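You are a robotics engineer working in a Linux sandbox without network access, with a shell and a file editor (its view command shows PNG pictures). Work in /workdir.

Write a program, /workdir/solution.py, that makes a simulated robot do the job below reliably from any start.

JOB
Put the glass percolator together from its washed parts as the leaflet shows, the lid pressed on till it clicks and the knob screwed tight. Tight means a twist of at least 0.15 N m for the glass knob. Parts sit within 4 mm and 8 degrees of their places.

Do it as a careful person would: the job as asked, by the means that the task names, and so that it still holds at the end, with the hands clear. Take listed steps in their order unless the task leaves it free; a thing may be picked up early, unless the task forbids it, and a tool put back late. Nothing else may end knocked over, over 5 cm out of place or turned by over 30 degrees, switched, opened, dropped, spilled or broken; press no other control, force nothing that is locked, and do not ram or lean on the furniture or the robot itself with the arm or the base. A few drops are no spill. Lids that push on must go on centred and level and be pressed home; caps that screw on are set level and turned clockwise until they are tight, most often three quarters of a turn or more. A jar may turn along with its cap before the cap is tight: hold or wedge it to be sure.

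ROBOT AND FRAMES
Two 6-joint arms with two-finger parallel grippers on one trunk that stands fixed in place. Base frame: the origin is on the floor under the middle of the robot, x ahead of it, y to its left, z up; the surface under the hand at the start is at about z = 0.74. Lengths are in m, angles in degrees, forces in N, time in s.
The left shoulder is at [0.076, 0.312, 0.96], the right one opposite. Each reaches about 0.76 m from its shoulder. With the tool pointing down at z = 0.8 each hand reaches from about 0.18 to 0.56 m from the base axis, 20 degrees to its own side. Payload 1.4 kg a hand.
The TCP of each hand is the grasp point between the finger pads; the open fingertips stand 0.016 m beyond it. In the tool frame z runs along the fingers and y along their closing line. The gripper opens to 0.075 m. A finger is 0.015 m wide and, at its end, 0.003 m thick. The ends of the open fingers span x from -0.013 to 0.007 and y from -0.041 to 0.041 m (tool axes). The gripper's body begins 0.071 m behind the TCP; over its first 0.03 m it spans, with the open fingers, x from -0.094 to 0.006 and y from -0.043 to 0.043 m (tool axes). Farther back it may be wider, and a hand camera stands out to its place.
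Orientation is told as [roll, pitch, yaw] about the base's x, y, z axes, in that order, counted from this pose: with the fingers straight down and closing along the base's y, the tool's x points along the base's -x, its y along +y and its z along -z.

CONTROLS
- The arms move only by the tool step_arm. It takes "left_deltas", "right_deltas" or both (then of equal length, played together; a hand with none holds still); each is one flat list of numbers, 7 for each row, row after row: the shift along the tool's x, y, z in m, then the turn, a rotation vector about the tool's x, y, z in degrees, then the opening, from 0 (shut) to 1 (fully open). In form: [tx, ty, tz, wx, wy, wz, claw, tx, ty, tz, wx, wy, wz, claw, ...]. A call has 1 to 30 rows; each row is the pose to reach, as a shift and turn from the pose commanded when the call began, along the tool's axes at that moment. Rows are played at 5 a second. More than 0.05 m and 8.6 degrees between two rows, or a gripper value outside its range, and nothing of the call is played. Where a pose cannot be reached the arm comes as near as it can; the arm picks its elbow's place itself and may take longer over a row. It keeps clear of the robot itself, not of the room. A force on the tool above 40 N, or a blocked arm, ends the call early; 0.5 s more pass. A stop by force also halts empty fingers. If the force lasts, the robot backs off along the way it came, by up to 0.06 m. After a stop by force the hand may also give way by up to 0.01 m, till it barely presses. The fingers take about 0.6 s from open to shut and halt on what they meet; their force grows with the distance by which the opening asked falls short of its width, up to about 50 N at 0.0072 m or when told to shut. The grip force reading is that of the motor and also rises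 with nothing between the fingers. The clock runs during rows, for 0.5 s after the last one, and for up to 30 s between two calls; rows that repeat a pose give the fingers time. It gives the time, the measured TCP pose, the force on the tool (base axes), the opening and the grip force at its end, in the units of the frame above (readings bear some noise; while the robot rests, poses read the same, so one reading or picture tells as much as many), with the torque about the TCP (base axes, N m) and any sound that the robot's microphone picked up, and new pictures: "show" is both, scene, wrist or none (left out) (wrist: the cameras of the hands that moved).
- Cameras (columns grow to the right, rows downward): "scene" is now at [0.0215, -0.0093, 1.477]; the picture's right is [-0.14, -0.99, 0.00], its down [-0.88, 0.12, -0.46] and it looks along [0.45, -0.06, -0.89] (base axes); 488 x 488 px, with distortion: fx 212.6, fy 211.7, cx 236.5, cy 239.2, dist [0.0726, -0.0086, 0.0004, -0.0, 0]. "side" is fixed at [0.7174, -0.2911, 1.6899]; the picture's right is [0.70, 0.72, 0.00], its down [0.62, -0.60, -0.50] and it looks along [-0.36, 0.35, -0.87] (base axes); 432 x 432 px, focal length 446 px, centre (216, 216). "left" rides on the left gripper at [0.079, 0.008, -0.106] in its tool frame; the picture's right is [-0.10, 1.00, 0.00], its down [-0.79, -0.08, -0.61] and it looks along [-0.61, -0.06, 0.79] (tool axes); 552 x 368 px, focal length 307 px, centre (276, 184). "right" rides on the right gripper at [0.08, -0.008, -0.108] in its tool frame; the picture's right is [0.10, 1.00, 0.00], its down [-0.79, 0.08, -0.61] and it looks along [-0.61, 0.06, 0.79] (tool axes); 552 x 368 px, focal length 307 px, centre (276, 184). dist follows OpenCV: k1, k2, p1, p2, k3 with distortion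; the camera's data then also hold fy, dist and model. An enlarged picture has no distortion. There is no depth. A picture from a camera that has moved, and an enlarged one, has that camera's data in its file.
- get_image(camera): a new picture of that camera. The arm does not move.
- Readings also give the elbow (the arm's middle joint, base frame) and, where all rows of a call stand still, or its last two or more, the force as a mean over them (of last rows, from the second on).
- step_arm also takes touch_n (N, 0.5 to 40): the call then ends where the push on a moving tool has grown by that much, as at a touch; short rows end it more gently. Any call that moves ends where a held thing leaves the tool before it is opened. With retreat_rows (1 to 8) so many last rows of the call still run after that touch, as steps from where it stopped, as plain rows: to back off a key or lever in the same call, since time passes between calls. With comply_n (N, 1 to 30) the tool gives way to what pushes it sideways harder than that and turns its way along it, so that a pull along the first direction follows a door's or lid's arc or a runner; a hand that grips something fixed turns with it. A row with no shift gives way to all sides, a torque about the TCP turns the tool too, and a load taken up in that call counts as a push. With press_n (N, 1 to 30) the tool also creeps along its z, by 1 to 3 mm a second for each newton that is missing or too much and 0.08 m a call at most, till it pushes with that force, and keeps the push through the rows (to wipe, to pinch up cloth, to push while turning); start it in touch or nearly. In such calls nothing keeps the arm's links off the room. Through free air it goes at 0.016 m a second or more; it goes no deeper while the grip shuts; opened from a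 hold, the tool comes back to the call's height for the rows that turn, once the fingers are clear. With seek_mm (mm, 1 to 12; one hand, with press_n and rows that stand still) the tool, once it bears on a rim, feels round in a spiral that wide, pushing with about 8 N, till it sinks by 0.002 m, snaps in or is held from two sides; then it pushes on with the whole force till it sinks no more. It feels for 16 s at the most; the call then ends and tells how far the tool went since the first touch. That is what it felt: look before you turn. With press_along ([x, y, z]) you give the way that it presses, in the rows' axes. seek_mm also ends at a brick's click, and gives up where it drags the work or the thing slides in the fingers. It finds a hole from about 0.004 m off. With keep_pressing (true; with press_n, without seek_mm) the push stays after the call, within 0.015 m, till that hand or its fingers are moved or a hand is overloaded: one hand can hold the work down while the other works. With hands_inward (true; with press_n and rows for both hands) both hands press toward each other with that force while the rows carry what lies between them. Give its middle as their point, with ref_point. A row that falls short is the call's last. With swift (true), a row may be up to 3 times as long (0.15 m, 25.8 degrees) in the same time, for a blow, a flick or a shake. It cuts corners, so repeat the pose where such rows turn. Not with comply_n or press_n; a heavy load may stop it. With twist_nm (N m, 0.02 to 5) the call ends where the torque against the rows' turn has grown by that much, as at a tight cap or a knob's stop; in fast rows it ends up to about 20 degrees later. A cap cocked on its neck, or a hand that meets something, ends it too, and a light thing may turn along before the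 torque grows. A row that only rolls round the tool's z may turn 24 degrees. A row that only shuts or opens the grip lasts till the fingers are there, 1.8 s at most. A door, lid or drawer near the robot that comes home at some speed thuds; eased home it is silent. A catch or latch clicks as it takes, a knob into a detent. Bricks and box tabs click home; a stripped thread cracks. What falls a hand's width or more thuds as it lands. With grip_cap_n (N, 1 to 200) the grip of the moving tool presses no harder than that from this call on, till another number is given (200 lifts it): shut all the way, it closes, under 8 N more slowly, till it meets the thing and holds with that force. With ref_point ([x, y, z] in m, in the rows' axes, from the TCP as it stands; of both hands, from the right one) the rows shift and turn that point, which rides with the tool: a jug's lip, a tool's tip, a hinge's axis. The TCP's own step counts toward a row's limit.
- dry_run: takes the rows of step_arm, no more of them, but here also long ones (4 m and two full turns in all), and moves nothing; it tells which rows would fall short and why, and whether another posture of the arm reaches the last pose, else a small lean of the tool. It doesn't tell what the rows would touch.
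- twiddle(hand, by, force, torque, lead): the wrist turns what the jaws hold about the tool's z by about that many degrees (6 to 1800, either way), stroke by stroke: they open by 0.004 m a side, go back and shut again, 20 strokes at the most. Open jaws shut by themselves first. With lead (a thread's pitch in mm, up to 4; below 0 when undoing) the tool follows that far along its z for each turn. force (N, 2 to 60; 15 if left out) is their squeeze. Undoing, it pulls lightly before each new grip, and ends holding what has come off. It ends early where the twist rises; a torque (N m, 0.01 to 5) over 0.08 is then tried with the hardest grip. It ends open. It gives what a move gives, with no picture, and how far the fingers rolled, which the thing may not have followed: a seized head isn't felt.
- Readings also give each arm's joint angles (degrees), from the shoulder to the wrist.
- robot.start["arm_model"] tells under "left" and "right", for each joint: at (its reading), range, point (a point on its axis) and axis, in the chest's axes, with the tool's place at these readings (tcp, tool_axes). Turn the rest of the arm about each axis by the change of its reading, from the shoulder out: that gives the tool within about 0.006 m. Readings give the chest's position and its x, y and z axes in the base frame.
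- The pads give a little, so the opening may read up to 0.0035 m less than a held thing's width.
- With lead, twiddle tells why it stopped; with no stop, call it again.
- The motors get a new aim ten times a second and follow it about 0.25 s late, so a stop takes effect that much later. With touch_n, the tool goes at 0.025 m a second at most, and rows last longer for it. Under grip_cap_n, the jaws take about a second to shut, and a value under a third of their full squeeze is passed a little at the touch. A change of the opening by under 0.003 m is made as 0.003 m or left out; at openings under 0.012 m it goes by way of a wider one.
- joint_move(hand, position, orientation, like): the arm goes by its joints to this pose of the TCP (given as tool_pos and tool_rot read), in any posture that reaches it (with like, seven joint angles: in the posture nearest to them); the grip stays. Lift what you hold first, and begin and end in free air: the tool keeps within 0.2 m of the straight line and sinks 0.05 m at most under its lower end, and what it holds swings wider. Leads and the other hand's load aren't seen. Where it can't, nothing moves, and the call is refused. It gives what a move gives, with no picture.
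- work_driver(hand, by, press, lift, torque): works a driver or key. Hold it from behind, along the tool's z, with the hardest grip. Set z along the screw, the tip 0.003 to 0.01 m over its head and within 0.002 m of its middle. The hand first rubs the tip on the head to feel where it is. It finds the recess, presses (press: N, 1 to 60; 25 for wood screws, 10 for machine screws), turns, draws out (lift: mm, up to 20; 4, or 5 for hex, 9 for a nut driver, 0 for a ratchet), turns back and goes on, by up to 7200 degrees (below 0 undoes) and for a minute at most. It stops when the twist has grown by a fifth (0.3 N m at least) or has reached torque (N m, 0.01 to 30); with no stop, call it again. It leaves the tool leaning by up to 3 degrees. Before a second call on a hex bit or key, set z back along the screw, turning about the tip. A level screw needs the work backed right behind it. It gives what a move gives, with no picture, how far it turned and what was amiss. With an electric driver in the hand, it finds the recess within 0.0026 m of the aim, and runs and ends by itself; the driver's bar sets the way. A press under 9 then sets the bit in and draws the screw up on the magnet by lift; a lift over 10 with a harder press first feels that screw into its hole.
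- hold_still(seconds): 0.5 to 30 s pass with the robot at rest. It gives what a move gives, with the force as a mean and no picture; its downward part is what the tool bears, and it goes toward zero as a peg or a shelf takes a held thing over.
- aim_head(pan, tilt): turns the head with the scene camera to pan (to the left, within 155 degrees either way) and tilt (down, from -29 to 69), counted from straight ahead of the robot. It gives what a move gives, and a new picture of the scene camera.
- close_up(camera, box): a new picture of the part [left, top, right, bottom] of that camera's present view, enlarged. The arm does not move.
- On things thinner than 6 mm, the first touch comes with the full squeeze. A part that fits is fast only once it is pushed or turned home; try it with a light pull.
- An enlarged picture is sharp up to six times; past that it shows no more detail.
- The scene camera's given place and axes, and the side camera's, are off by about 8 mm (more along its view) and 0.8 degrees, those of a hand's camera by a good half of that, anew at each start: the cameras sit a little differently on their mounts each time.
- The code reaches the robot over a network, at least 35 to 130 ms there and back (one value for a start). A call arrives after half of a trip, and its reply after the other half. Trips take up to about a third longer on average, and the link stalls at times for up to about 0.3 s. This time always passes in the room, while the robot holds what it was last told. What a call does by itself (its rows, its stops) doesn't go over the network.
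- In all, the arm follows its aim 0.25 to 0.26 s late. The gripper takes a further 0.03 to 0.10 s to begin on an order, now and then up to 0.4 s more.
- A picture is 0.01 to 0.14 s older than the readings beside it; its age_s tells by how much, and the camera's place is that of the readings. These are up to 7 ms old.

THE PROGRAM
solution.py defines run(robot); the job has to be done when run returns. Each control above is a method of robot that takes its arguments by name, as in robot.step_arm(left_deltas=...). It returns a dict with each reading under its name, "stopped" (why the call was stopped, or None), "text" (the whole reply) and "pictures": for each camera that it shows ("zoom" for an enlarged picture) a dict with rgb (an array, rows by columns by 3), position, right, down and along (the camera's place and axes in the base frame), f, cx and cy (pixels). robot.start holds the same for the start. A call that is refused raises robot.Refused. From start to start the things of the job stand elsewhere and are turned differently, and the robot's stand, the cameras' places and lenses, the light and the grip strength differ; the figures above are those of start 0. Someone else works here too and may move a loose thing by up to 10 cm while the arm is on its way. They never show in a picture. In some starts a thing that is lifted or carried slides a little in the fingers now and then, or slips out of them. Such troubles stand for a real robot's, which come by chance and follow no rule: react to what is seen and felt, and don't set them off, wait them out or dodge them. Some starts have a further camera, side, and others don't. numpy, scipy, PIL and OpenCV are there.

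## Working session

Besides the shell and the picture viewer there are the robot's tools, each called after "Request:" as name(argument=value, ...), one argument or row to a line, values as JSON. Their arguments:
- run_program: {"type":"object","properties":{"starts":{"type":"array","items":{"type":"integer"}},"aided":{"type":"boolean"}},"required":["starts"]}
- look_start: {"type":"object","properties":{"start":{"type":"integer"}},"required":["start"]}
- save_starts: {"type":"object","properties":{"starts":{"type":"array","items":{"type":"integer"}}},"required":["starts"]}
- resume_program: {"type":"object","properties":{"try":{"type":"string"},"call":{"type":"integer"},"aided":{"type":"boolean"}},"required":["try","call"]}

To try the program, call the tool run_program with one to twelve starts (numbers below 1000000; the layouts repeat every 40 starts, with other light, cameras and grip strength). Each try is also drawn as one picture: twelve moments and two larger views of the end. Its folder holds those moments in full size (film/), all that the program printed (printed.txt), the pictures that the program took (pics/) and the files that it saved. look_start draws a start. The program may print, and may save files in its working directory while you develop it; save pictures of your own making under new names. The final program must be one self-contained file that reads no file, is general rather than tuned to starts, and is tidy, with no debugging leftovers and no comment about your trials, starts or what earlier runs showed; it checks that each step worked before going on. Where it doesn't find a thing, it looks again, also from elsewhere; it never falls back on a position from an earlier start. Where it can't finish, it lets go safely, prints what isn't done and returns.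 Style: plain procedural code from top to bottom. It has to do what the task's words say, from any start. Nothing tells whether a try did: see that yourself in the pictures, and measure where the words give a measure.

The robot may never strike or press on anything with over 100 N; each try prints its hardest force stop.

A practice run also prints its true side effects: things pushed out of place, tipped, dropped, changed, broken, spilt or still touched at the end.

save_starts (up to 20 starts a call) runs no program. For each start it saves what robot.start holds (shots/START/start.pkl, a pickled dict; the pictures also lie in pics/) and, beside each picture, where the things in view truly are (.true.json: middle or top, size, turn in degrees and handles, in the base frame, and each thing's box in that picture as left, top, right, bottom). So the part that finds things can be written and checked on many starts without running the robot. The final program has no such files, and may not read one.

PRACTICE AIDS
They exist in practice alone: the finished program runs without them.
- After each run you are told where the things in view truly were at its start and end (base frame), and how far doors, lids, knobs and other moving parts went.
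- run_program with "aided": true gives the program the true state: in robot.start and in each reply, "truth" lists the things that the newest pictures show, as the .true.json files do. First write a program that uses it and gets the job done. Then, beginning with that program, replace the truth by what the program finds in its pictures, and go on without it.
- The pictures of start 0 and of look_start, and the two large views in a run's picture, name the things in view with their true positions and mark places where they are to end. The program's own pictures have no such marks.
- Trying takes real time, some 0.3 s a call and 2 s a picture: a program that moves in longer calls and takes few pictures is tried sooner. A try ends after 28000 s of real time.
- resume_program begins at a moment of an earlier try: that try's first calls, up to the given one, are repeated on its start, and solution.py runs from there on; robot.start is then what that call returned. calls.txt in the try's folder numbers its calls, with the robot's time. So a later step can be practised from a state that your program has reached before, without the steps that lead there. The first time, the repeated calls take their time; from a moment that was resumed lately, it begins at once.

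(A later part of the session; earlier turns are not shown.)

View /workdir/runs/002_start0/z0.png

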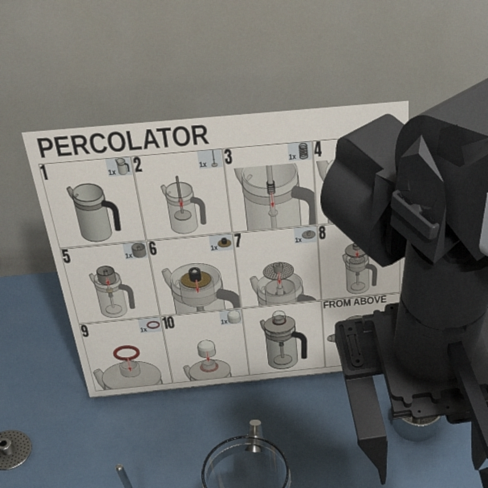

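View /workdir/runs/002_start0/film.png

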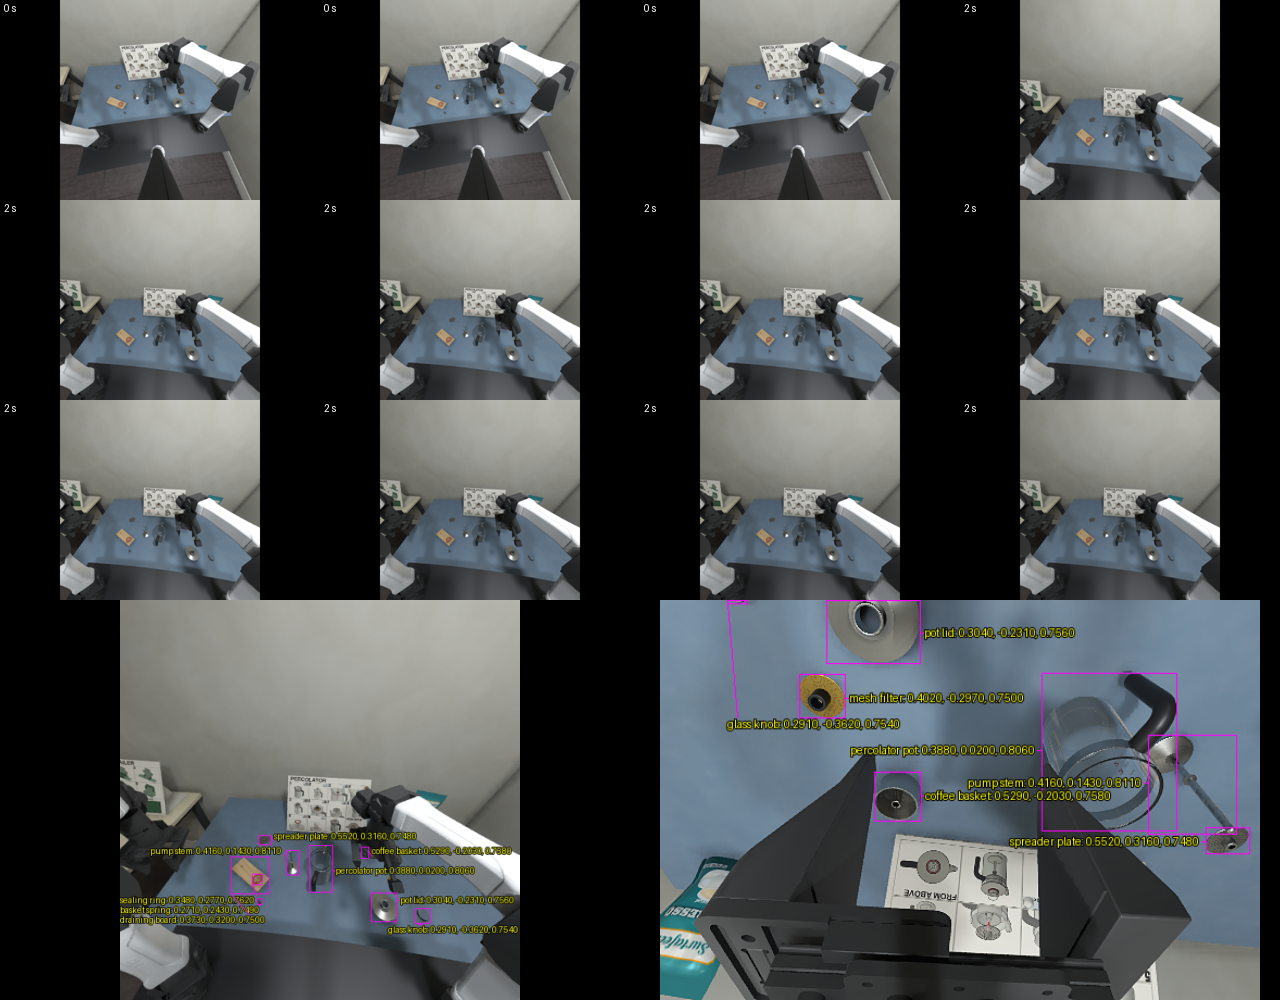

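```bash
cd /workdir; cat shots/0/pics/000_scene.true.json; ls shots/0/pics; python3 - <<'EOF'
import json,glob,pickle
for s in range(20):
    T={}
    for f in glob.glob(f'shots/{s}/pics/*.true.json'):
        d=json.load(open(f))
        items = d if isinstance(d,list) else d.get('things', d)
        for t in items:
            T[t['name']]=t
    st=pickle.load(open(f'shots/{s}/start.pkl','rb'))
    print('START',s, list(st['pictures']), st['left_tool_pos'], st['right_tool_pos'], st['head pan, tilt'], st['chest position'])
    for n,t in T.items():
        print('   ',n,t.get('centre'),t.get('size'),t.get('yaw'),t.get('tilt'),t.get('foot_top_z'))
EOF
```

```text
{"time_s": 0.0, "things": [{"name": "percolator pot", "centre": [0.388, 0.02, 0.806], "size": [0.165, 0.09, 0.133], "yaw": 166.0, "tilt": 0, "foot_top_z": [0.74, 0.873], "box": [202, 203, 230, 254]}, {"name": "pump stem", "centre": [0.416, 0.143, 0.811], "size": [0.056, 0.056, 0.142], "yaw": 78.0, "tilt": 0, "foot_top_z": [0.74, 0.882], "box": [176, 216, 194, 242]}, {"name": "basket spring", "centre": [0.271, 0.243, 0.749], "size": [0.014, 0.013, 0.018], "yaw": -130.0, "tilt": 0, "foot_top_z": [0.74, 0.758], "box": [155, 272, 161, 277]}, {"name": "brass collar", "centre": [0.175, 0.295, 0.744], "size": [0.02, 0.019, 0.009], "yaw": 72.0, "tilt": 0, "foot_top_z": [0.74, 0.749]}, {"name": "coffee basket", "centre": [0.529, -0.203, 0.758], "size": [0.06, 0.06, 0.036], "yaw": -54.0, "tilt": 0, "foot_top_z": [0.74, 0.776], "box": [261, 201, 276, 210]}, {"name": "mesh filter", "centre": [0.402, -0.297, 0.75], "size": [0.053, 0.053, 0.02], "yaw": -68.0, "tilt": 0, "foot_top_z": [0.74, 0.76], "box": [291, 226, 304, 233]}, {"name": "spreader plate", "centre": [0.552, 0.316, 0.748], "size": [0.06, 0.06, 0.015], "yaw": 95.0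, "tilt": 0, "foot_top_z": [0.74, 0.755], "box": [135, 206, 151, 218]}, {"name": "sealing ring", "centre": [0.348, 0.277, 0.762], "size": [0.04, 0.04, 0.004], "yaw": -120.0, "tilt": 0, "foot_top_z": [0.76, 0.763], "box": [142, 249, 154, 260]}, {"name": "pot lid", "centre": [0.304, -0.231, 0.756], "size": [0.092, 0.092, 0.032], "yaw": -94.0, "tilt": 0, "foot_top_z": [0.74, 0.772], "box": [274, 239, 300, 262]}, {"name": "glass knob", "centre": [0.291, -0.362, 0.754], "size": [0.038, 0.038, 0.028], "yaw": 110.0, "tilt": 0, "foot_top_z": [0.74, 0.768], "box": [316, 244, 329, 256]}, {"name": "draining board", "centre": [0.373, 0.32, 0.75], "size": [0.17, 0.064, 0.021], "yaw": -120.0, "tilt": 0, "foot_top_z": [0.74, 0.761], "box": [112, 236, 162, 268]}]}000_left.json
000_left.png
000_left.true.json
000_right.json
000_right.png
000_right.true.json
000_scene.json
000_scene.png
000_scene.true.json
000_side.json
000_side.png
000_side.true.json
START 0 ['scene', 'right', 'left', 'side'] [0.2532, 0.4773, 1.0065] [0.3042, -0.1381, 1.0096] [-7.8, 62.8] [-0.0, 0.0002, 0.96]
    percolator pot [0.388, 0.02, 0.806] [0.165, 0.09, 0.133] 166.0 0 [0.74, 0.873]
    pump stem [0.416, 0.143, 0.811] [0.056, 0.056, 0.142] 78.0 0 [0.74, 0.882]
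    basket spring [0.271, 0.243, 0.749] [0.014, 0.013, 0.018] -130.0 0 [0.74, 0.758]
    brass collar [0.175, 0.295, 0.744] [0.02, 0.019, 0.009] 72.0 0 [0.74, 0.749]
    coffee basket [0.529, -0.203, 0.758] [0.06, 0.06, 0.036] -54.0 0 [0.74, 0.776]
    mesh filter [0.402, -0.297, 0.75] [0.053, 0.053, 0.02] -68.0 0 [0.74, 0.76]
    spreader plate [0.552, 0.316, 0.748] [0.06, 0.06, 0.015] 95.0 0 [0.74, 0.755]
    sealing ring [0.348, 0.277, 0.762] [0.04, 0.04, 0.004] -120.0 0 [0.76, 0.763]
    pot lid [0.304, -0.231, 0.756] [0.092, 0.092, 0.032] -94.0 0 [0.74, 0.772]
    glass knob [0.291, -0.362, 0.754] [0.038, 0.038, 0.028] 110.0 0 [0.74, 0.768]
    draining board [0.373, 0.32, 0.75] [0.17, 0.064, 0.021] -120.0 0 [0.74, 0.761]
START 1 ['scene', 'right', 'left', 'side'] [0.2891, 0.1621, 1.0105] [0.2622, -0.0876, 1.009] [-3.9, 61.7] [0.0002, 0.0, 0.9599]
    percolator pot [0.458, 0.014, 0.806] [0.165, 0.09, 0.133] 35.0 0 [0.74, 0.873]
    pump stem [0.259, 0.029, 0.811] [0.056, 0.056, 0.142] -94.0 0 [0.74, 0.882]
    basket spring [0.412, 0.332, 0.749] [0.014, 0.013, 0.018] -138.0 0 [0.74, 0.758]
    brass collar [0.423, 0.154, 0.744] [0.02, 0.019, 0.009] 75.0 0 [0.74, 0.749]
    coffee basket [0.506, -0.243, 0.758] [0.06, 0.06, 0.036] 101.0 0 [0.74, 0.776]
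    mesh filter [0.284, -0.112, 0.75] [0.053, 0.053, 0.02] -30.0 0 [0.74, 0.76]
    spreader plate [0.542, 0.288, 0.748] [0.06, 0.06, 0.015] -18.0 0 [0.74, 0.755]
    sealing ring [0.353, 0.221, 0.762] [0.04, 0.04, 0.004] -98.0 0 [0.76, 0.763]
    pot lid [0.396, -0.314, 0.756] [0.092, 0.092, 0.032] 80.0 0 [0.74, 0.772]
    glass knob [0.463, -0.118, 0.754] [0.038, 0.038, 0.028] 154.0 0 [0.74, 0.768]
    draining board [0.36, 0.27, 0.75] [0.17, 0.064, 0.021] -98.0 0 [0.74, 0.761]
START 2 ['scene', 'right', 'left', 'side'] [0.3032, 0.1322, 1.0113] [0.3064, -0.1329, 1.01] [-5.4, 56.0] [0.0001, -0.0001, 0.9599]
    percolator pot [0.441, 0.005, 0.806] [0.165, 0.09, 0.133] -177.0 0 [0.74, 0.873]
    pump stem [0.599, 0.111, 0.811] [0.056, 0.056, 0.142] 129.0 0 [0.74, 0.882]
    basket spring [0.598, 0.196, 0.749] [0.014, 0.013, 0.018] -179.0 0 [0.74, 0.758]
    brass collar [0.437, 0.299, 0.744] [0.02, 0.019, 0.009] -133.0 0 [0.74, 0.749]
    coffee basket [0.446, -0.116, 0.758] [0.06, 0.06, 0.036] -59.0 0 [0.74, 0.776]
    mesh filter [0.439, -0.337, 0.75] [0.053, 0.053, 0.02] 116.0 0 [0.74, 0.76]
    spreader plate [0.679, -0.063, 0.748] [0.06, 0.06, 0.015] -91.0 0 [0.74, 0.755]
    sealing ring [0.416, 0.118, 0.762] [0.04, 0.04, 0.004] -64.0 0 [0.76, 0.763]
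    pot lid [0.512, -0.232, 0.756] [0.092, 0.092, 0.032] 98.0 0 [0.74, 0.772]
    glass knob [0.535, -0.418, 0.754] [0.038, 0.038, 0.028] -93.0 0 [0.74, 0.768]
    draining board [0.394, 0.163, 0.75] [0.17, 0.064, 0.021] -64.0 0 [0.74, 0.761]
START 3 ['scene', 'right', 'left', 'side'] [0.2589, 0.0903, 1.0098] [0.3252, -0.2247, 1.0098] [-1.7, 61.5] [0.0, 0.0, 0.96]
    percolator pot [0.345, -0.108, 0.806] [0.165, 0.09, 0.133] -61.0 0 [0.74, 0.873]
    pump stem [0.548, 0.309, 0.811] [0.056, 0.056, 0.142] -114.0 0 [0.74, 0.882]
    basket spring [0.418, 0.291, 0.749] [0.014, 0.013, 0.018] -108.0 0 [0.74, 0.758]
    brass collar [0.338, 0.378, 0.744] [0.02, 0.019, 0.009] 102.0 0 [0.74, 0.749]
    coffee basket [0.504, -0.213, 0.758] [0.06, 0.06, 0.036] -22.0 0 [0.74, 0.776]
    mesh filter [0.587, 0.078, 0.75] [0.053, 0.053, 0.02] 167.0 0 [0.74, 0.76]
    spreader plate [0.269, 0.098, 0.748] [0.06, 0.06, 0.015] -81.0 0 [0.74, 0.755]
    sealing ring [0.475, 0.118, 0.762] [0.04, 0.04, 0.004] -59.0 0 [0.76, 0.763]
    pot lid [0.579, -0.358, 0.756] [0.092, 0.092, 0.032] 129.0 0 [0.74, 0.772]
    glass knob [0.585, -0.21, 0.754] [0.038, 0.038, 0.028] -136.0 0 [0.74, 0.768]
    draining board [0.449, 0.16, 0.75] [0.17, 0.064, 0.021] -59.0 0 [0.74, 0.761]
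START 4 ['scene', 'right', 'left', 'side'] [0.2867, 0.4169, 1.0073] [0.2235, -0.4952, 1.0084] [-8.7, 61.8] [0.0001, -0.0, 0.9599]
    percolator pot [0.404, -0.108, 0.806] [0.165, 0.09, 0.133] 115.0 0 [0.74, 0.873]
    pump stem [0.501, 0.248, 0.811] [0.056, 0.056, 0.142] -145.0 0 [0.74, 0.882]
    basket spring [0.477, 0.184, 0.749] [0.014, 0.013, 0.018] 28.0 0 [0.74, 0.758]
    brass collar [0.614, 0.113, 0.744] [0.02, 0.019, 0.009] -98.0 0 [0.74, 0.749]
    coffee basket [0.461, -0.354, 0.758] [0.06, 0.06, 0.036] -25.0 0 [0.74, 0.776]
    mesh filter [0.58, -0.495, 0.75] [0.053, 0.053, 0.02] 136.0 0 [0.74, 0.76]
    spreader plate [0.544, 0.011, 0.748] [0.06, 0.06, 0.015] 111.0 0 [0.74, 0.755]
    sealing ring [0.332, 0.061, 0.762] [0.04, 0.04, 0.004] -88.0 0 [0.76, 0.763]
    pot lid [0.575, -0.229, 0.756] [0.092, 0.092, 0.032] 69.0 0 [0.74, 0.772]
    glass knob [0.381, -0.474, 0.754] [0.038, 0.038, 0.028] -82.0 0 [0.74, 0.768]
    draining board [0.33, 0.111, 0.75] [0.17, 0.064, 0.021] -88.0 0 [0.74, 0.761]
START 5 ['scene', 'right', 'left', 'side'] [0.3096, 0.1327, 1.0096] [0.3068, -0.1298, 1.0102] [-1.5, 59.0] [-0.0002, -0.0001, 0.96]
    percolator pot [0.41, -0.095, 0.806] [0.165, 0.09, 0.133] 132.0 0 [0.74, 0.873]
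    pump stem [0.554, 0.238, 0.811] [0.056, 0.056, 0.142] 39.0 0 [0.74, 0.882]
    basket spring [0.49, 0.363, 0.749] [0.014, 0.013, 0.018] -40.0 0 [0.74, 0.758]
    brass collar [0.311, 0.1, 0.744] [0.02, 0.019, 0.009] -126.0 0 [0.74, 0.749]
    coffee basket [0.599, -0.046, 0.758] [0.06, 0.06, 0.036] 125.0 0 [0.74, 0.776]
    mesh filter [0.494, -0.328, 0.75] [0.053, 0.053, 0.02] 159.0 0 [0.74, 0.76]
    spreader plate [0.411, 0.087, 0.748] [0.06, 0.06, 0.015] -53.0 0 [0.74, 0.755]
    sealing ring [0.43, 0.211, 0.762] [0.04, 0.04, 0.004] -92.0 0 [0.76, 0.763]
    pot lid [0.61, -0.232, 0.756] [0.092, 0.092, 0.032] 18.0 0 [0.74, 0.772]
    glass knob [0.308, -0.285, 0.754] [0.038, 0.038, 0.028] 121.0 0 [0.74, 0.768]
    draining board [0.431, 0.261, 0.75] [0.17, 0.064, 0.021] -92.0 0 [0.74, 0.761]
START 6 ['scene', 'right', 'left', 'side'] [0.287, 0.4234, 1.0065] [0.2821, -0.1782, 1.0089] [-3.0, 68.0] [-0.0, -0.0001, 0.96]
    percolator pot [0.453, -0.078, 0.806] [0.165, 0.09, 0.133] -92.0 0 [0.74, 0.873]
    pump stem [0.518, 0.212, 0.811] [0.056, 0.056, 0.142] 28.0 0 [0.74, 0.882]
    basket spring [0.415, 0.059, 0.749] [0.014, 0.013, 0.018] 65.0 0 [0.74, 0.758]
    brass collar [0.338, 0.013, 0.744] [0.02, 0.019, 0.009] 108.0 0 [0.74, 0.749]
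    coffee basket [0.526, -0.306, 0.758] [0.06, 0.06, 0.036] 104.0 0 [0.74, 0.776]
    mesh filter [0.346, -0.068, 0.75] [0.053, 0.053, 0.02] 76.0 0 [0.74, 0.76]
    spreader plate [0.617, 0.183, 0.748] [0.06, 0.06, 0.015] -94.0 0 [0.74, 0.755]
    sealing ring [0.319, 0.24, 0.762] [0.04, 0.04, 0.004] -106.0 0 [0.76, 0.763]
    pot lid [0.384, -0.275, 0.756] [0.092, 0.092, 0.032] -2.0 0 [0.74, 0.772]
    glass knob [0.547, -0.087, 0.754] [0.038, 0.038, 0.028] 44.0 0 [0.74, 0.768]
    draining board [0.333, 0.288, 0.75] [0.17, 0.064, 0.021] -106.0 0 [0.74, 0.761]
START 7 ['scene', 'right', 'left', 'side'] [0.2715, 0.0511, 1.011] [0.3244, -0.227, 1.0088] [-6.0, 62.0] [-0.0001, 0.0001, 0.9599]
    percolator pot [0.423, -0.081, 0.806] [0.165, 0.09, 0.133] -91.0 0 [0.74, 0.873]
    pump stem [0.282, -0.124, 0.811] [0.056, 0.056, 0.142] -168.0 0 [0.74, 0.882]
    basket spring [0.289, 0.15, 0.749] [0.014, 0.013, 0.018] 12.0 0 [0.74, 0.758]
    brass collar [0.517, 0.204, 0.744] [0.02, 0.019, 0.009] -1.0 0 [0.74, 0.749]
    coffee basket [0.529, -0.003, 0.758] [0.06, 0.06, 0.036] 154.0 0 [0.74, 0.776]
    mesh filter [0.543, -0.374, 0.75] [0.053, 0.053, 0.02] 1.0 0 [0.74, 0.76]
    spreader plate [0.279, -0.02, 0.748] [0.06, 0.06, 0.015] -54.0 0 [0.74, 0.755]
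    sealing ring [0.412, 0.101, 0.762] [0.04, 0.04, 0.004] -77.0 0 [0.76, 0.763]
    pot lid [0.385, -0.306, 0.756] [0.092, 0.092, 0.032] -178.0 0 [0.74, 0.772]
    glass knob [0.585, -0.241, 0.754] [0.038, 0.038, 0.028] -122.0 0 [0.74, 0.768]
    draining board [0.4, 0.15, 0.75] [0.17, 0.064, 0.021] -77.0 0 [0.74, 0.761]
START 8 ['scene', 'right', 'left', 'side'] [0.2727, 0.0405, 1.0121] [0.2766, -0.1855, 1.0092] [-13.5, 61.5] [0.0001, 0.0001, 0.9599]
    percolator pot [0.405, -0.186, 0.806] [0.165, 0.09, 0.133] 128.0 0 [0.74, 0.873]
    pump stem [0.368, -0.015, 0.811] [0.056, 0.056, 0.142] 109.0 0 [0.74, 0.882]
    basket spring [0.346, 0.291, 0.749] [0.014, 0.013, 0.018] 111.0 0 [0.74, 0.758]
    brass collar [0.539, 0.216, 0.744] [0.02, 0.019, 0.009] 89.0 0 [0.74, 0.749]
    coffee basket [0.422, -0.355, 0.758] [0.06, 0.06, 0.036] -87.0 0 [0.74, 0.776]
    mesh filter [0.259, -0.147, 0.75] [0.053, 0.053, 0.02] 49.0 0 [0.74, 0.76]
    spreader plate [0.478, 0.212, 0.748] [0.06, 0.06, 0.015] 159.0 0 [0.74, 0.755]
    sealing ring [0.355, 0.074, 0.762] [0.04, 0.04, 0.004] -84.0 0 [0.76, 0.763]
    pot lid [0.23, -0.345, 0.756] [0.092, 0.092, 0.032] -6.0 0 [0.74, 0.772]
    glass knob [0.335, -0.522, 0.754] [0.038, 0.038, 0.028] 118.0 0 [0.74, 0.768]
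    draining board [0.35, 0.124, 0.75] [0.17, 0.064, 0.021] -84.0 0 [0.74, 0.761]
START 9 ['scene', 'right', 'left', 'side'] [0.2429, 0.4835, 1.005] [0.2519, -0.0986, 1.0103] [1.0, 55.6] [0.0001, -0.0001, 0.96]
    percolator pot [0.405, 0.044, 0.806] [0.165, 0.09, 0.133] 110.0 0 [0.74, 0.873]
    pump stem [0.551, 0.446, 0.811] [0.056, 0.056, 0.142] 37.0 0 [0.74, 0.882]
    basket spring [0.525, 0.285, 0.749] [0.014, 0.013, 0.018] -32.0 0 [0.74, 0.758]
    brass collar [0.507, 0.186, 0.744] [0.02, 0.019, 0.009] -110.0 0 [0.74, 0.749]
    coffee basket [0.59, -0.173, 0.758] [0.06, 0.06, 0.036] 92.0 0 [0.74, 0.776]
    mesh filter [0.457, -0.357, 0.75] [0.053, 0.053, 0.02] -76.0 0 [0.74, 0.76]
    spreader plate [0.459, 0.27, 0.748] [0.06, 0.06, 0.015] -102.0 0 [0.74, 0.755]
    sealing ring [0.302, 0.234, 0.762] [0.04, 0.04, 0.004] -122.0 0 [0.76, 0.763]
    pot lid [0.311, -0.166, 0.756] [0.092, 0.092, 0.032] 162.0 0 [0.74, 0.772]
    glass knob [0.542, 0.002, 0.754] [0.038, 0.038, 0.028] 85.0 0 [0.74, 0.768]
    draining board [0.328, 0.276, 0.75] [0.17, 0.064, 0.021] -122.0 0 [0.74, 0.761]
START 10 ['scene', 'right', 'left', 'side'] [0.2416, 0.3186, 1.0287] [0.3088, -0.3021, 1.0252] [20.4, 63.7] [-0.0001, 0.0001, 0.9599]
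    percolator pot [0.44, -0.02, 0.806] [0.165, 0.09, 0.133] 113.0 0 [0.74, 0.873]
    pump stem [0.206, 0.272, 0.811] [0.056, 0.056, 0.142] 140.0 0 [0.74, 0.882]
    basket spring [0.264, 0.538, 0.749] [0.014, 0.013, 0.018] -60.0 0 [0.74, 0.758]
    brass collar [0.378, 0.319, 0.744] [0.02, 0.019, 0.009] -177.0 0 [0.74, 0.749]
    coffee basket [0.502, 0.133, 0.758] [0.06, 0.06, 0.036] -116.0 0 [0.74, 0.776]
    mesh filter [0.687, 0.103, 0.75] [0.053, 0.053, 0.02] -66.0 0 [0.74, 0.76]
    spreader plate [0.526, 0.312, 0.748] [0.06, 0.06, 0.015] -80.0 0 [0.74, 0.755]
    sealing ring [0.202, 0.395, 0.762] [0.04, 0.04, 0.004] -33.0 0 [0.76, 0.763]
    pot lid [0.331, 0.229, 0.756] [0.092, 0.092, 0.032] -15.0 0 [0.74, 0.772]
    glass knob [0.723, 0.179, 0.754] [0.038, 0.038, 0.028] -81.0 0 [0.74, 0.768]
    draining board [0.159, 0.421, 0.75] [0.17, 0.064, 0.021] -33.0 0 [0.74, 0.761]
    leaflet [0.588, 0.48, 0.873] [0.42, 0.193, 0.265] -43.0 0 [0.74, 1.005]
START 11 ['scene', 'right', 'left', 'side'] [0.2885, 0.1732, 1.0098] [0.2862, -0.4164, 1.0054] [-1.6, 59.0] [-0.0, 0.0, 0.9602]
    percolator pot [0.408, 0.129, 0.806] [0.165, 0.09, 0.133] -36.0 0 [0.74, 0.873]
    pump stem [0.598, 0.121, 0.811] [0.056, 0.056, 0.142] 73.0 0 [0.74, 0.882]
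    basket spring [0.378, 0.336, 0.761] [0.014, 0.013, 0.018] 53.0 0 [0.752, 0.77]
    brass collar [0.563, 0.46, 0.744] [0.02, 0.019, 0.009] 107.0 0 [0.74, 0.749]
    coffee basket [0.426, -0.259, 0.758] [0.06, 0.06, 0.036] -5.0 0 [0.74, 0.776]
    mesh filter [0.574, -0.167, 0.75] [0.053, 0.053, 0.02] 102.0 0 [0.74, 0.76]
    spreader plate [0.545, 0.274, 0.748] [0.06, 0.06, 0.015] -166.0 0 [0.74, 0.755]
    sealing ring [0.374, 0.287, 0.762] [0.04, 0.04, 0.004] -128.0 0 [0.76, 0.763]
    pot lid [0.483, -0.055, 0.756] [0.092, 0.092, 0.032] -20.0 0 [0.74, 0.772]
    glass knob [0.49, -0.337, 0.754] [0.038, 0.038, 0.028] 145.0 0 [0.74, 0.768]
    draining board [0.405, 0.327, 0.75] [0.17, 0.064, 0.021] -128.0 0 [0.74, 0.761]
START 12 ['scene', 'right', 'left', 'side'] [0.3086, 0.3056, 1.0044] [0.2961, -0.2622, 1.0085] [-22.5, 53.9] [-0.0001, -0.0, 0.9597]
    percolator pot [0.505, -0.167, 0.806] [0.165, 0.09, 0.133] -35.0 0 [0.74, 0.873]
    pump stem [0.323, -0.146, 0.811] [0.056, 0.056, 0.142] 176.0 0 [0.74, 0.882]
    basket spring [0.472, 0.078, 0.749] [0.014, 0.013, 0.018] 113.0 0 [0.74, 0.758]
    brass collar [0.593, 0.09, 0.744] [0.02, 0.019, 0.009] -58.0 0 [0.74, 0.749]
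    coffee basket [0.33, -0.239, 0.758] [0.06, 0.06, 0.036] 148.0 0 [0.74, 0.776]
    mesh filter [0.538, -0.347, 0.75] [0.053, 0.053, 0.02] 85.0 0 [0.74, 0.76]
    spreader plate [0.384, -0.02, 0.748] [0.06, 0.06, 0.015] 124.0 0 [0.74, 0.755]
    sealing ring [0.33, 0.104, 0.762] [0.04, 0.04, 0.004] -74.0 0 [0.76, 0.763]
    pot lid [0.309, -0.403, 0.756] [0.092, 0.092, 0.032] -59.0 0 [0.74, 0.772]
    glass knob [0.428, -0.44, 0.754] [0.038, 0.038, 0.028] 17.0 0 [0.74, 0.768]
    draining board [0.317, 0.152, 0.75] [0.17, 0.064, 0.021] -74.0 0 [0.74, 0.761]
START 13 ['scene', 'right', 'left', 'side'] [0.294, 0.4053, 1.0085] [0.2854, -0.1774, 1.009] [-13.1, 54.6] [0.0001, -0.0, 0.96]
    percolator pot [0.481, -0.051, 0.806] [0.165, 0.09, 0.133] 31.0 0 [0.74, 0.873]
    pump stem [0.494, 0.257, 0.811] [0.056, 0.056, 0.142] 156.0 0 [0.74, 0.882]
    basket spring [0.361, 0.082, 0.749] [0.014, 0.013, 0.018] -98.0 0 [0.74, 0.758]
    brass collar [0.508, 0.115, 0.744] [0.02, 0.019, 0.009] 17.0 0 [0.74, 0.749]
    coffee basket [0.386, -0.563, 0.758] [0.06, 0.06, 0.036] -139.0 0 [0.74, 0.776]
    mesh filter [0.405, -0.362, 0.75] [0.053, 0.053, 0.02] -146.0 0 [0.74, 0.76]
    spreader plate [0.601, 0.127, 0.748] [0.06, 0.06, 0.015] 130.0 0 [0.74, 0.755]
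    sealing ring [0.345, 0.148, 0.762] [0.04, 0.04, 0.004] -107.0 0 [0.76, 0.763]
    pot lid [0.402, -0.233, 0.756] [0.092, 0.092, 0.032] 163.0 0 [0.74, 0.772]
    glass knob [0.387, -0.447, 0.754] [0.038, 0.038, 0.028] -163.0 0 [0.74, 0.768]
    draining board [0.36, 0.196, 0.75] [0.17, 0.064, 0.021] -107.0 0 [0.74, 0.761]
START 14 ['scene', 'right', 'left', 'side'] [0.298, 0.1503, 1.0092] [0.2653, -0.0707, 1.0085] [2.5, 65.0] [-0.0, -0.0, 0.9601]
    percolator pot [0.407, 0.022, 0.806] [0.165, 0.09, 0.133] -86.0 0 [0.74, 0.873]
    pump stem [0.223, 0.155, 0.811] [0.056, 0.056, 0.142] -68.0 0 [0.74, 0.882]
    basket spring [0.452, 0.353, 0.749] [0.014, 0.013, 0.018] -128.0 0 [0.74, 0.758]
    brass collar [0.4, 0.464, 0.744] [0.02, 0.019, 0.009] -113.0 0 [0.74, 0.749]
    coffee basket [0.285, -0.029, 0.758] [0.06, 0.06, 0.036] 59.0 0 [0.74, 0.776]
    mesh filter [0.528, -0.136, 0.75] [0.053, 0.053, 0.02] 55.0 0 [0.74, 0.76]
    spreader plate [0.431, 0.175, 0.748] [0.06, 0.06, 0.015] 100.0 0 [0.74, 0.755]
    sealing ring [0.328, 0.2, 0.762] [0.04, 0.04, 0.004] -88.0 0 [0.76, 0.763]
    pot lid [0.261, -0.224, 0.756] [0.092, 0.092, 0.032] -89.0 0 [0.74, 0.772]
    glass knob [0.268, -0.339, 0.754] [0.038, 0.038, 0.028] -37.0 0 [0.74, 0.768]
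    draining board [0.326, 0.25, 0.75] [0.17, 0.064, 0.021] -88.0 0 [0.74, 0.761]
START 15 ['scene', 'right', 'left', 'side'] [0.2711, 0.0546, 1.0112] [0.2837, -0.1759, 1.0088] [-3.1, 63.0] [-0.0002, 0.0001, 0.96]
    percolator pot [0.469, -0.042, 0.806] [0.165, 0.09, 0.133] 116.0 0 [0.74, 0.873]
    pump stem [0.23, 0.11, 0.811] [0.056, 0.056, 0.142] 144.0 0 [0.74, 0.882]
    basket spring [0.356, 0.343, 0.749] [0.014, 0.013, 0.018] 33.0 0 [0.74, 0.758]
    brass collar [0.362, -0.132, 0.746] [0.02, 0.019, 0.009] 55.0 8 [0.74, 0.752]
    coffee basket [0.439, -0.199, 0.758] [0.06, 0.06, 0.036] 75.0 0 [0.74, 0.776]
    mesh filter [0.414, -0.357, 0.75] [0.053, 0.053, 0.02] 157.0 0 [0.74, 0.76]
    spreader plate [0.335, -0.155, 0.748] [0.06, 0.06, 0.015] 68.0 0 [0.74, 0.755]
    sealing ring [0.366, 0.166, 0.762] [0.04, 0.04, 0.004] -92.0 0 [0.76, 0.763]
    pot lid [0.284, -0.299, 0.756] [0.092, 0.092, 0.032] 0.0 0 [0.74, 0.772]
    glass knob [0.233, -0.064, 0.754] [0.038, 0.038, 0.028] -53.0 0 [0.74, 0.768]
    draining board [0.368, 0.216, 0.75] [0.17, 0.064, 0.021] -92.0 0 [0.74, 0.761]
    leaflet [0.672, 0.001, 0.873] [0.42, 0.193, 0.265] -94.0 0 [0.74, 1.005]
START 16 ['scene', 'right', 'left', 'side'] [0.2713, 0.0515, 1.0101] [0.2938, -0.1553, 1.0099] [-12.6, 61.3] [-0.0, -0.0001, 0.9601]
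    percolator pot [0.489, -0.069, 0.806] [0.165, 0.09, 0.133] -59.0 0 [0.74, 0.873]
    pump stem [0.266, -0.022, 0.811] [0.056, 0.056, 0.142] -109.0 0 [0.74, 0.882]
    basket spring [0.431, 0.169, 0.749] [0.014, 0.013, 0.018] 117.0 0 [0.74, 0.758]
    brass collar [0.255, 0.122, 0.744] [0.02, 0.019, 0.009] 14.0 0 [0.74, 0.749]
    coffee basket [0.491, -0.515, 0.758] [0.06, 0.06, 0.036] 68.0 0 [0.74, 0.776]
    mesh filter [0.448, -0.304, 0.75] [0.053, 0.053, 0.02] 113.0 0 [0.74, 0.76]
    spreader plate [0.508, 0.232, 0.748] [0.06, 0.06, 0.015] -104.0 0 [0.74, 0.755]
    sealing ring [0.375, 0.084, 0.762] [0.04, 0.04, 0.004] -90.0 0 [0.76, 0.763]
    pot lid [0.301, -0.123, 0.756] [0.092, 0.092, 0.032] -93.0 0 [0.74, 0.772]
    glass knob [0.259, -0.305, 0.754] [0.038, 0.038, 0.028] 146.0 0 [0.74, 0.768]
    draining board [0.374, 0.134, 0.75] [0.17, 0.064, 0.021] -90.0 0 [0.74, 0.761]
START 17 ['scene', 'right', 'left', 'side'] [0.2972, 0.1489, 1.011] [0.265, -0.0807, 1.0088] [9.4, 65.0] [0.0001, 0.0001, 0.9601]
    percolator pot [0.316, 0.055, 0.806] [0.165, 0.09, 0.133] 141.0 0 [0.74, 0.873]
    pump stem [0.442, 0.449, 0.811] [0.056, 0.056, 0.142] 177.0 0 [0.74, 0.882]
    basket spring [0.376, 0.363, 0.749] [0.014, 0.013, 0.018] 7.0 0 [0.74, 0.758]
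    brass collar [0.492, 0.051, 0.744] [0.02, 0.019, 0.009] -88.0 0 [0.74, 0.749]
    coffee basket [0.553, -0.32, 0.758] [0.06, 0.06, 0.036] 163.0 0 [0.74, 0.776]
    mesh filter [0.334, -0.106, 0.75] [0.053, 0.053, 0.02] -6.0 0 [0.74, 0.76]
    spreader plate [0.227, 0.256, 0.748] [0.06, 0.06, 0.015] -129.0 0 [0.74, 0.755]
    sealing ring [0.32, 0.27, 0.762] [0.04, 0.04, 0.004] -90.0 0 [0.76, 0.763]
    pot lid [0.457, -0.183, 0.756] [0.092, 0.092, 0.032] 66.0 0 [0.74, 0.772]
    glass knob [0.201, -0.226, 0.754] [0.038, 0.038, 0.028] -152.0 0 [0.74, 0.768]
    draining board [0.32, 0.32, 0.75] [0.17, 0.064, 0.021] -90.0 0 [0.74, 0.761]
    leaflet [0.678, 0.111, 0.873] [0.42, 0.193, 0.265] -93.0 0 [0.74, 1.005]
START 18 ['scene', 'right', 'left', 'side'] [0.3082, 0.128, 1.0118] [0.2736, -0.4463, 1.0053] [-9.5, 60.5] [-0.0, 0.0, 0.9599]
    percolator pot [0.303, 0.082, 0.806] [0.165, 0.09, 0.133] -93.0 0 [0.74, 0.873]
    pump stem [0.466, 0.077, 0.811] [0.056, 0.056, 0.142] -1.0 0 [0.74, 0.882]
    basket spring [0.405, 0.157, 0.749] [0.014, 0.013, 0.018] 36.0 0 [0.74, 0.758]
    brass collar [0.572, 0.223, 0.744] [0.02, 0.019, 0.009] -113.0 0 [0.74, 0.749]
    coffee basket [0.533, -0.135, 0.758] [0.06, 0.06, 0.036] 74.0 0 [0.74, 0.776]
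    mesh filter [0.297, -0.344, 0.75] [0.053, 0.053, 0.02] -70.0 0 [0.74, 0.76]
    spreader plate [0.579, 0.128, 0.748] [0.06, 0.06, 0.015] 129.0 0 [0.74, 0.755]
    sealing ring [0.427, 0.32, 0.762] [0.04, 0.04, 0.004] -97.0 0 [0.76, 0.763]
    pot lid [0.41, -0.106, 0.756] [0.092, 0.092, 0.032] -41.0 0 [0.74, 0.772]
    glass knob [0.515, -0.22, 0.754] [0.038, 0.038, 0.028] -106.0 0 [0.74, 0.768]
    draining board [0.433, 0.37, 0.75] [0.17, 0.064, 0.021] -97.0 0 [0.74, 0.761]
START 19 ['scene', 'right', 'left', 'side'] [0.3056, 0.1408, 1.0094] [0.2695, -0.4463, 1.0061] [-3.2, 64.3] [0.0001, -0.0002, 0.9601]
    percolator pot [0.449, -0.001, 0.806] [0.165, 0.09, 0.133] -133.0 0 [0.74, 0.873]
    pump stem [0.524, 0.234, 0.811] [0.056, 0.056, 0.142] -57.0 0 [0.74, 0.882]
    basket spring [0.406, 0.364, 0.749] [0.014, 0.013, 0.018] -100.0 0 [0.74, 0.758]
    brass collar [0.548, 0.144, 0.744] [0.02, 0.019, 0.009] 28.0 0 [0.74, 0.749]
    coffee basket [0.4, -0.203, 0.758] [0.06, 0.06, 0.036] 66.0 0 [0.74, 0.776]
    mesh filter [0.482, -0.314, 0.75] [0.053, 0.053, 0.02] 52.0 0 [0.74, 0.76]
    spreader plate [0.551, 0.343, 0.748] [0.06, 0.06, 0.015] 17.0 0 [0.74, 0.755]
    sealing ring [0.341, 0.184, 0.762] [0.04, 0.04, 0.004] -109.0 0 [0.76, 0.763]
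    pot lid [0.355, -0.339, 0.756] [0.092, 0.092, 0.032] -166.0 0 [0.74, 0.772]
    glass knob [0.514, -0.394, 0.754] [0.038, 0.038, 0.028] -118.0 0 [0.74, 0.768]
    draining board [0.357, 0.231, 0.75] [0.17, 0.064, 0.021] -109.0 0 [0.74, 0.761]
```

Request:
save_starts(
  starts=[20,21,22,23,24,25,26,27],
)

```text
shots/20: start.pkl, pics/000_scene.true.json, pics/000_right.true.json, pics/000_left.true.json, pics/000_side.true.json
shots/21: start.pkl, pics/000_scene.true.json, pics/000_right.true.json, pics/000_left.true.json, pics/000_side.true.json
shots/22: start.pkl, pics/000_scene.true.json, pics/000_right.true.json, pics/000_left.true.json, pics/000_side.true.json
shots/23: start.pkl, pics/000_scene.true.json, pics/000_right.true.json, pics/000_left.true.json, pics/000_side.true.json
shots/24: start.pkl, pics/000_scene.true.json, pics/000_right.true.json, pics/000_left.true.json, pics/000_side.true.json
shots/25: start.pkl, pics/000_scene.true.json, pics/000_right.true.json, pics/000_left.true.json, pics/000_side.true.json
shots/26: start.pkl, pics/000_scene.true.json, pics/000_right.true.json, pics/000_left.true.json, pics/000_side.true.json
shots/27: start.pkl, pics/000_scene.true.json, pics/000_right.true.json, pics/000_left.true.json, pics/000_side.true.json
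```

```bash
cd /workdir; mkdir -p tmp; python3 - <<'EOF'
import pickle, numpy as np
from PIL import Image
ims=[]
for s in range(28):
    st=pickle.load(open(f'shots/{s}/start.pkl','rb'))
    ims.append(st['pictures']['scene']['rgb'])
for k in range(3):
    sub=ims[k*12:(k+1)*12]
    while len(sub)<12: sub.append(np.zeros_like(ims[0]))
    rows=[np.hstack([i[40:400] for i in sub[r*4:(r+1)*4]]) for r in range(3)]
    Image.fromarray(np.vstack(rows)).save(f'tmp/scenes{k}.png')
print({k:(v if k!='rgb' else v.shape) for k,v in st['pictures']['scene'].items()})
EOF
```

```text
{'position': array([ 0.0253, -0.0073,  1.4802]), 'right': array([-0.1022, -0.9948,  0.    ]), 'down': array([-0.8632,  0.0887, -0.4971]), 'along': array([ 0.4945, -0.0508, -0.8677]), 'f': 245.4, 'cx': 236.5, 'cy': 239.2, 'fy': 244.4, 'dist': array([ 0.0726, -0.0086,  0.0004, -0.    ,  0.    ]), 'model': 'radial', 'age_s': 0.033, 'rgb': (488, 488, 3)}
```

View /workdir/tmp/scenes0.png

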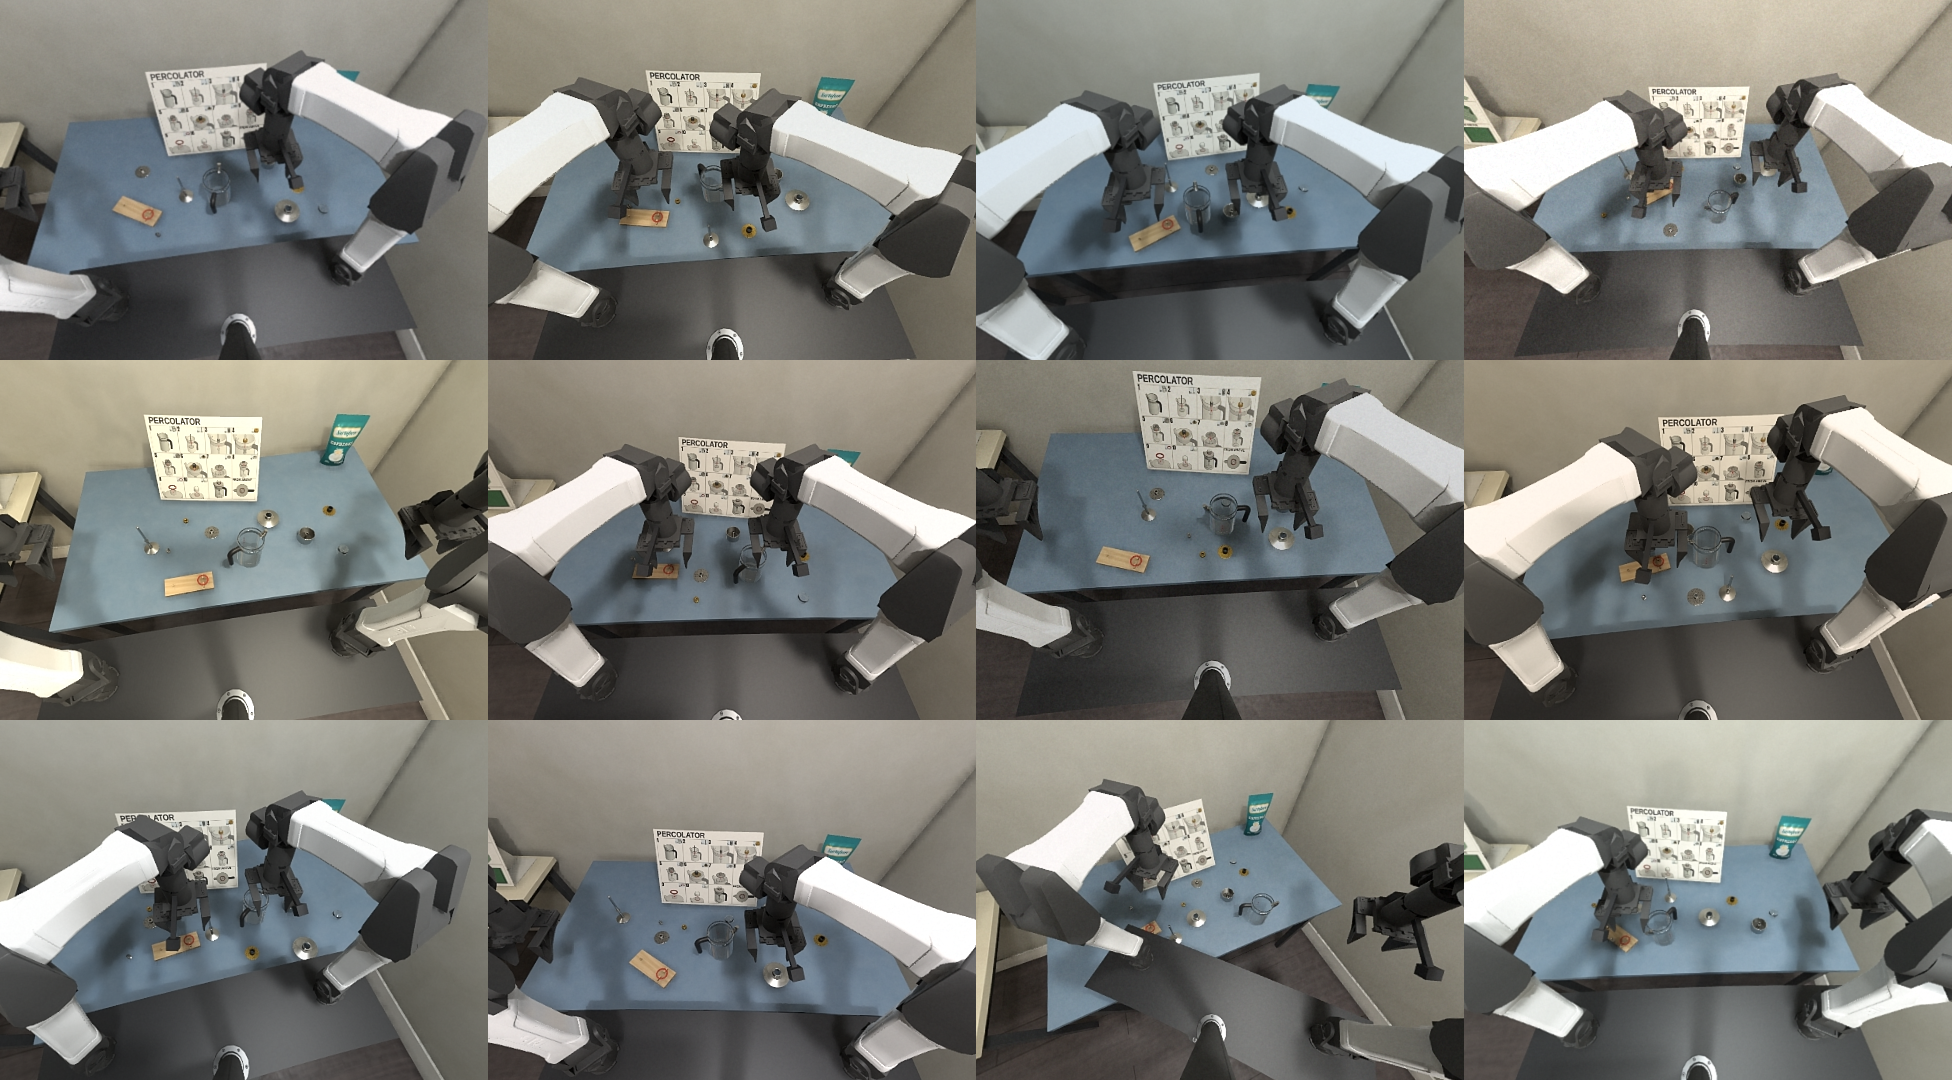

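View /workdir/tmp/scenes1.png

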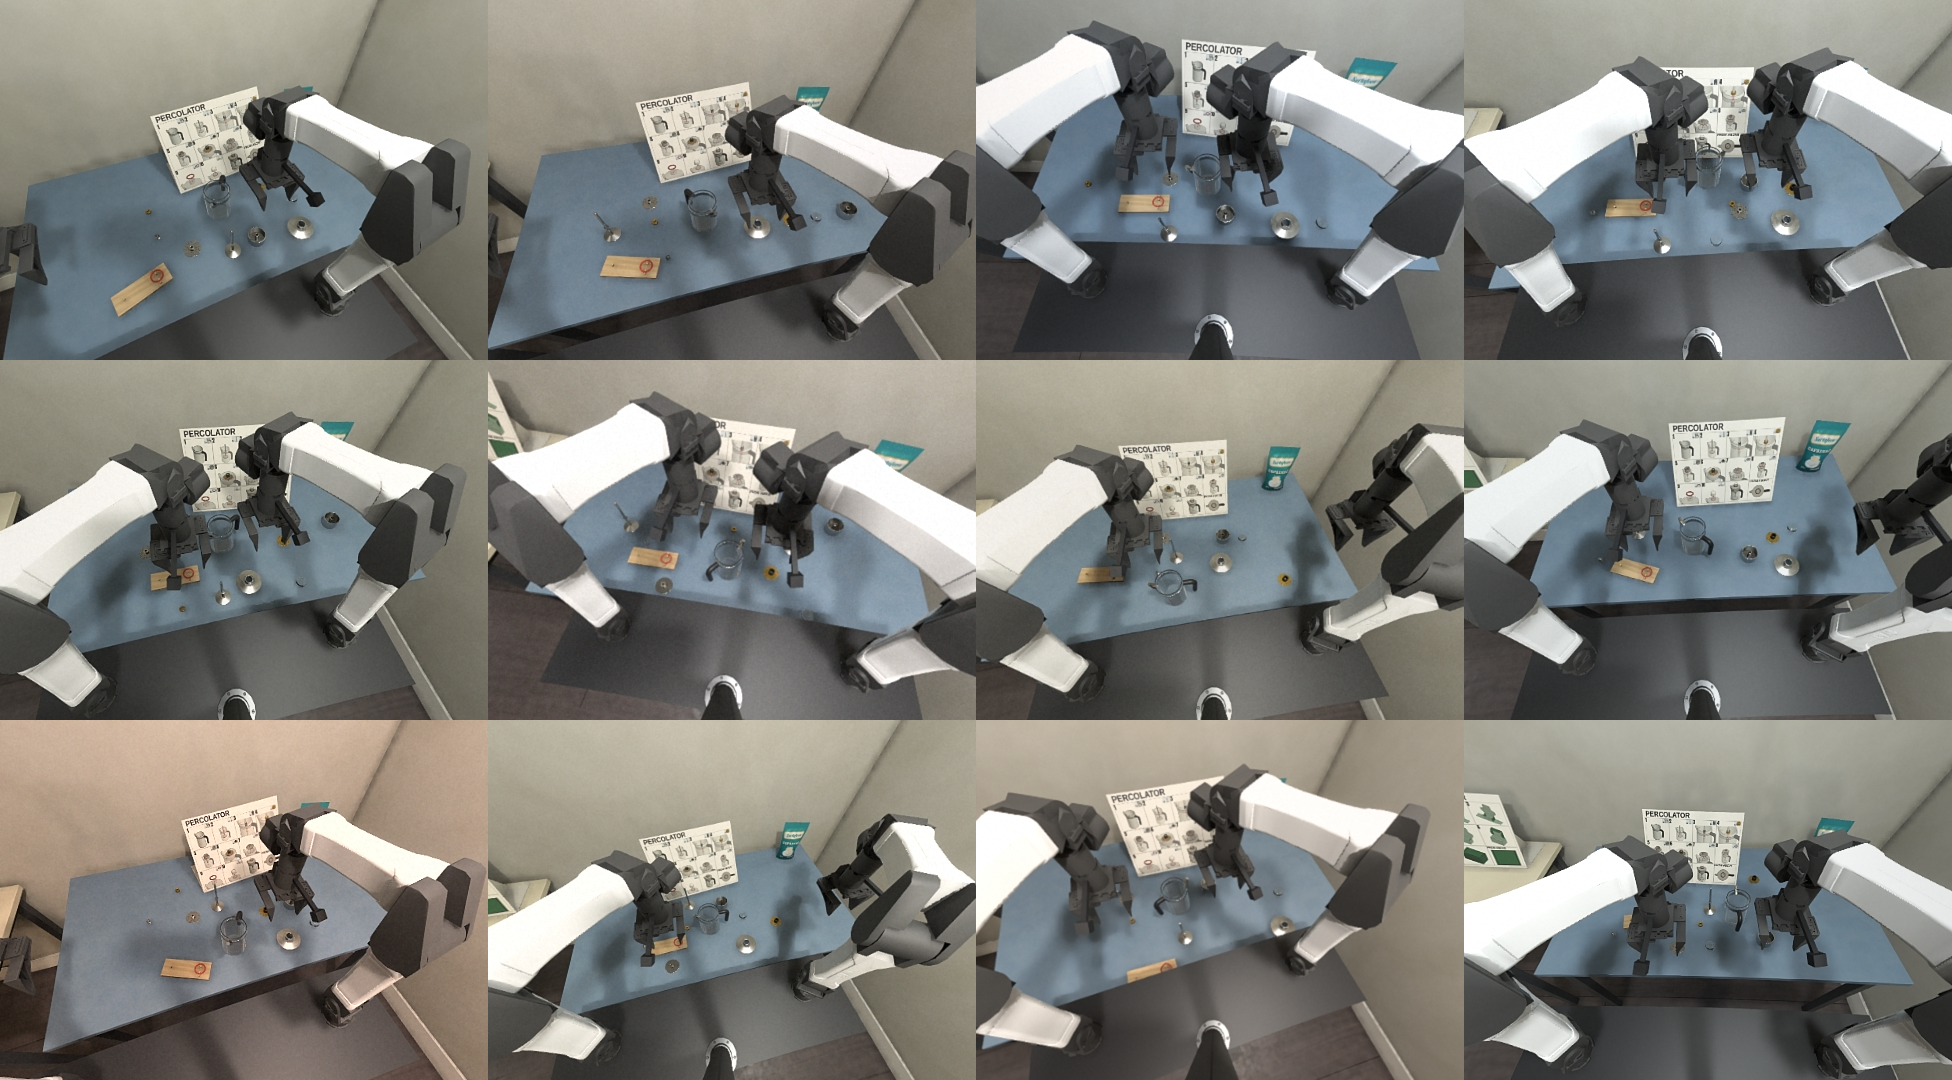

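```bash
cd /workdir; cat > solution.py <<'EOF'
import numpy as np, pickle, time
from PIL import Image
def run(robot):
    s = robot.start
    k=0
    for bx in [[140,90,205,140],[200,90,265,140],[145,135,210,185],[200,135,265,185]]:
        r = robot.close_up(camera='scene', box=bx)
        Image.fromarray(r['pictures']['zoom']['rgb']).save(f'z{k}.png'); k+=1
        print({a:(b if a!='rgb' else b.shape) for a,b in r['pictures']['zoom'].items()})
    import json
    for cam in ['scene','side']:
        p=s['pictures'][cam]
        for t in s['truth']:
            d=np.array(t['centre'])-p['position']
            u=p['cx']+p['f']*d@p['right']/(d@p['along']); v=p['cy']+p['f']*d@p['down']/(d@p['along'])
            h=max(t['size'])*p['f']/(d@p['along'])*0.6+8
            try:
                r = robot.close_up(camera=cam, box=[int(u-h),int(v-h),int(u+h),int(v+h)])
                Image.fromarray(r['pictures']['zoom']['rgb']).save(f"p_{cam}_{t['name'].replace(' ','_')}.png")
                print(r['text'], r['pictures']['zoom']['rgb'].shape)
            except robot.Refused as e:
                print('refused',e)
EOF
```

```text
(no output)
```

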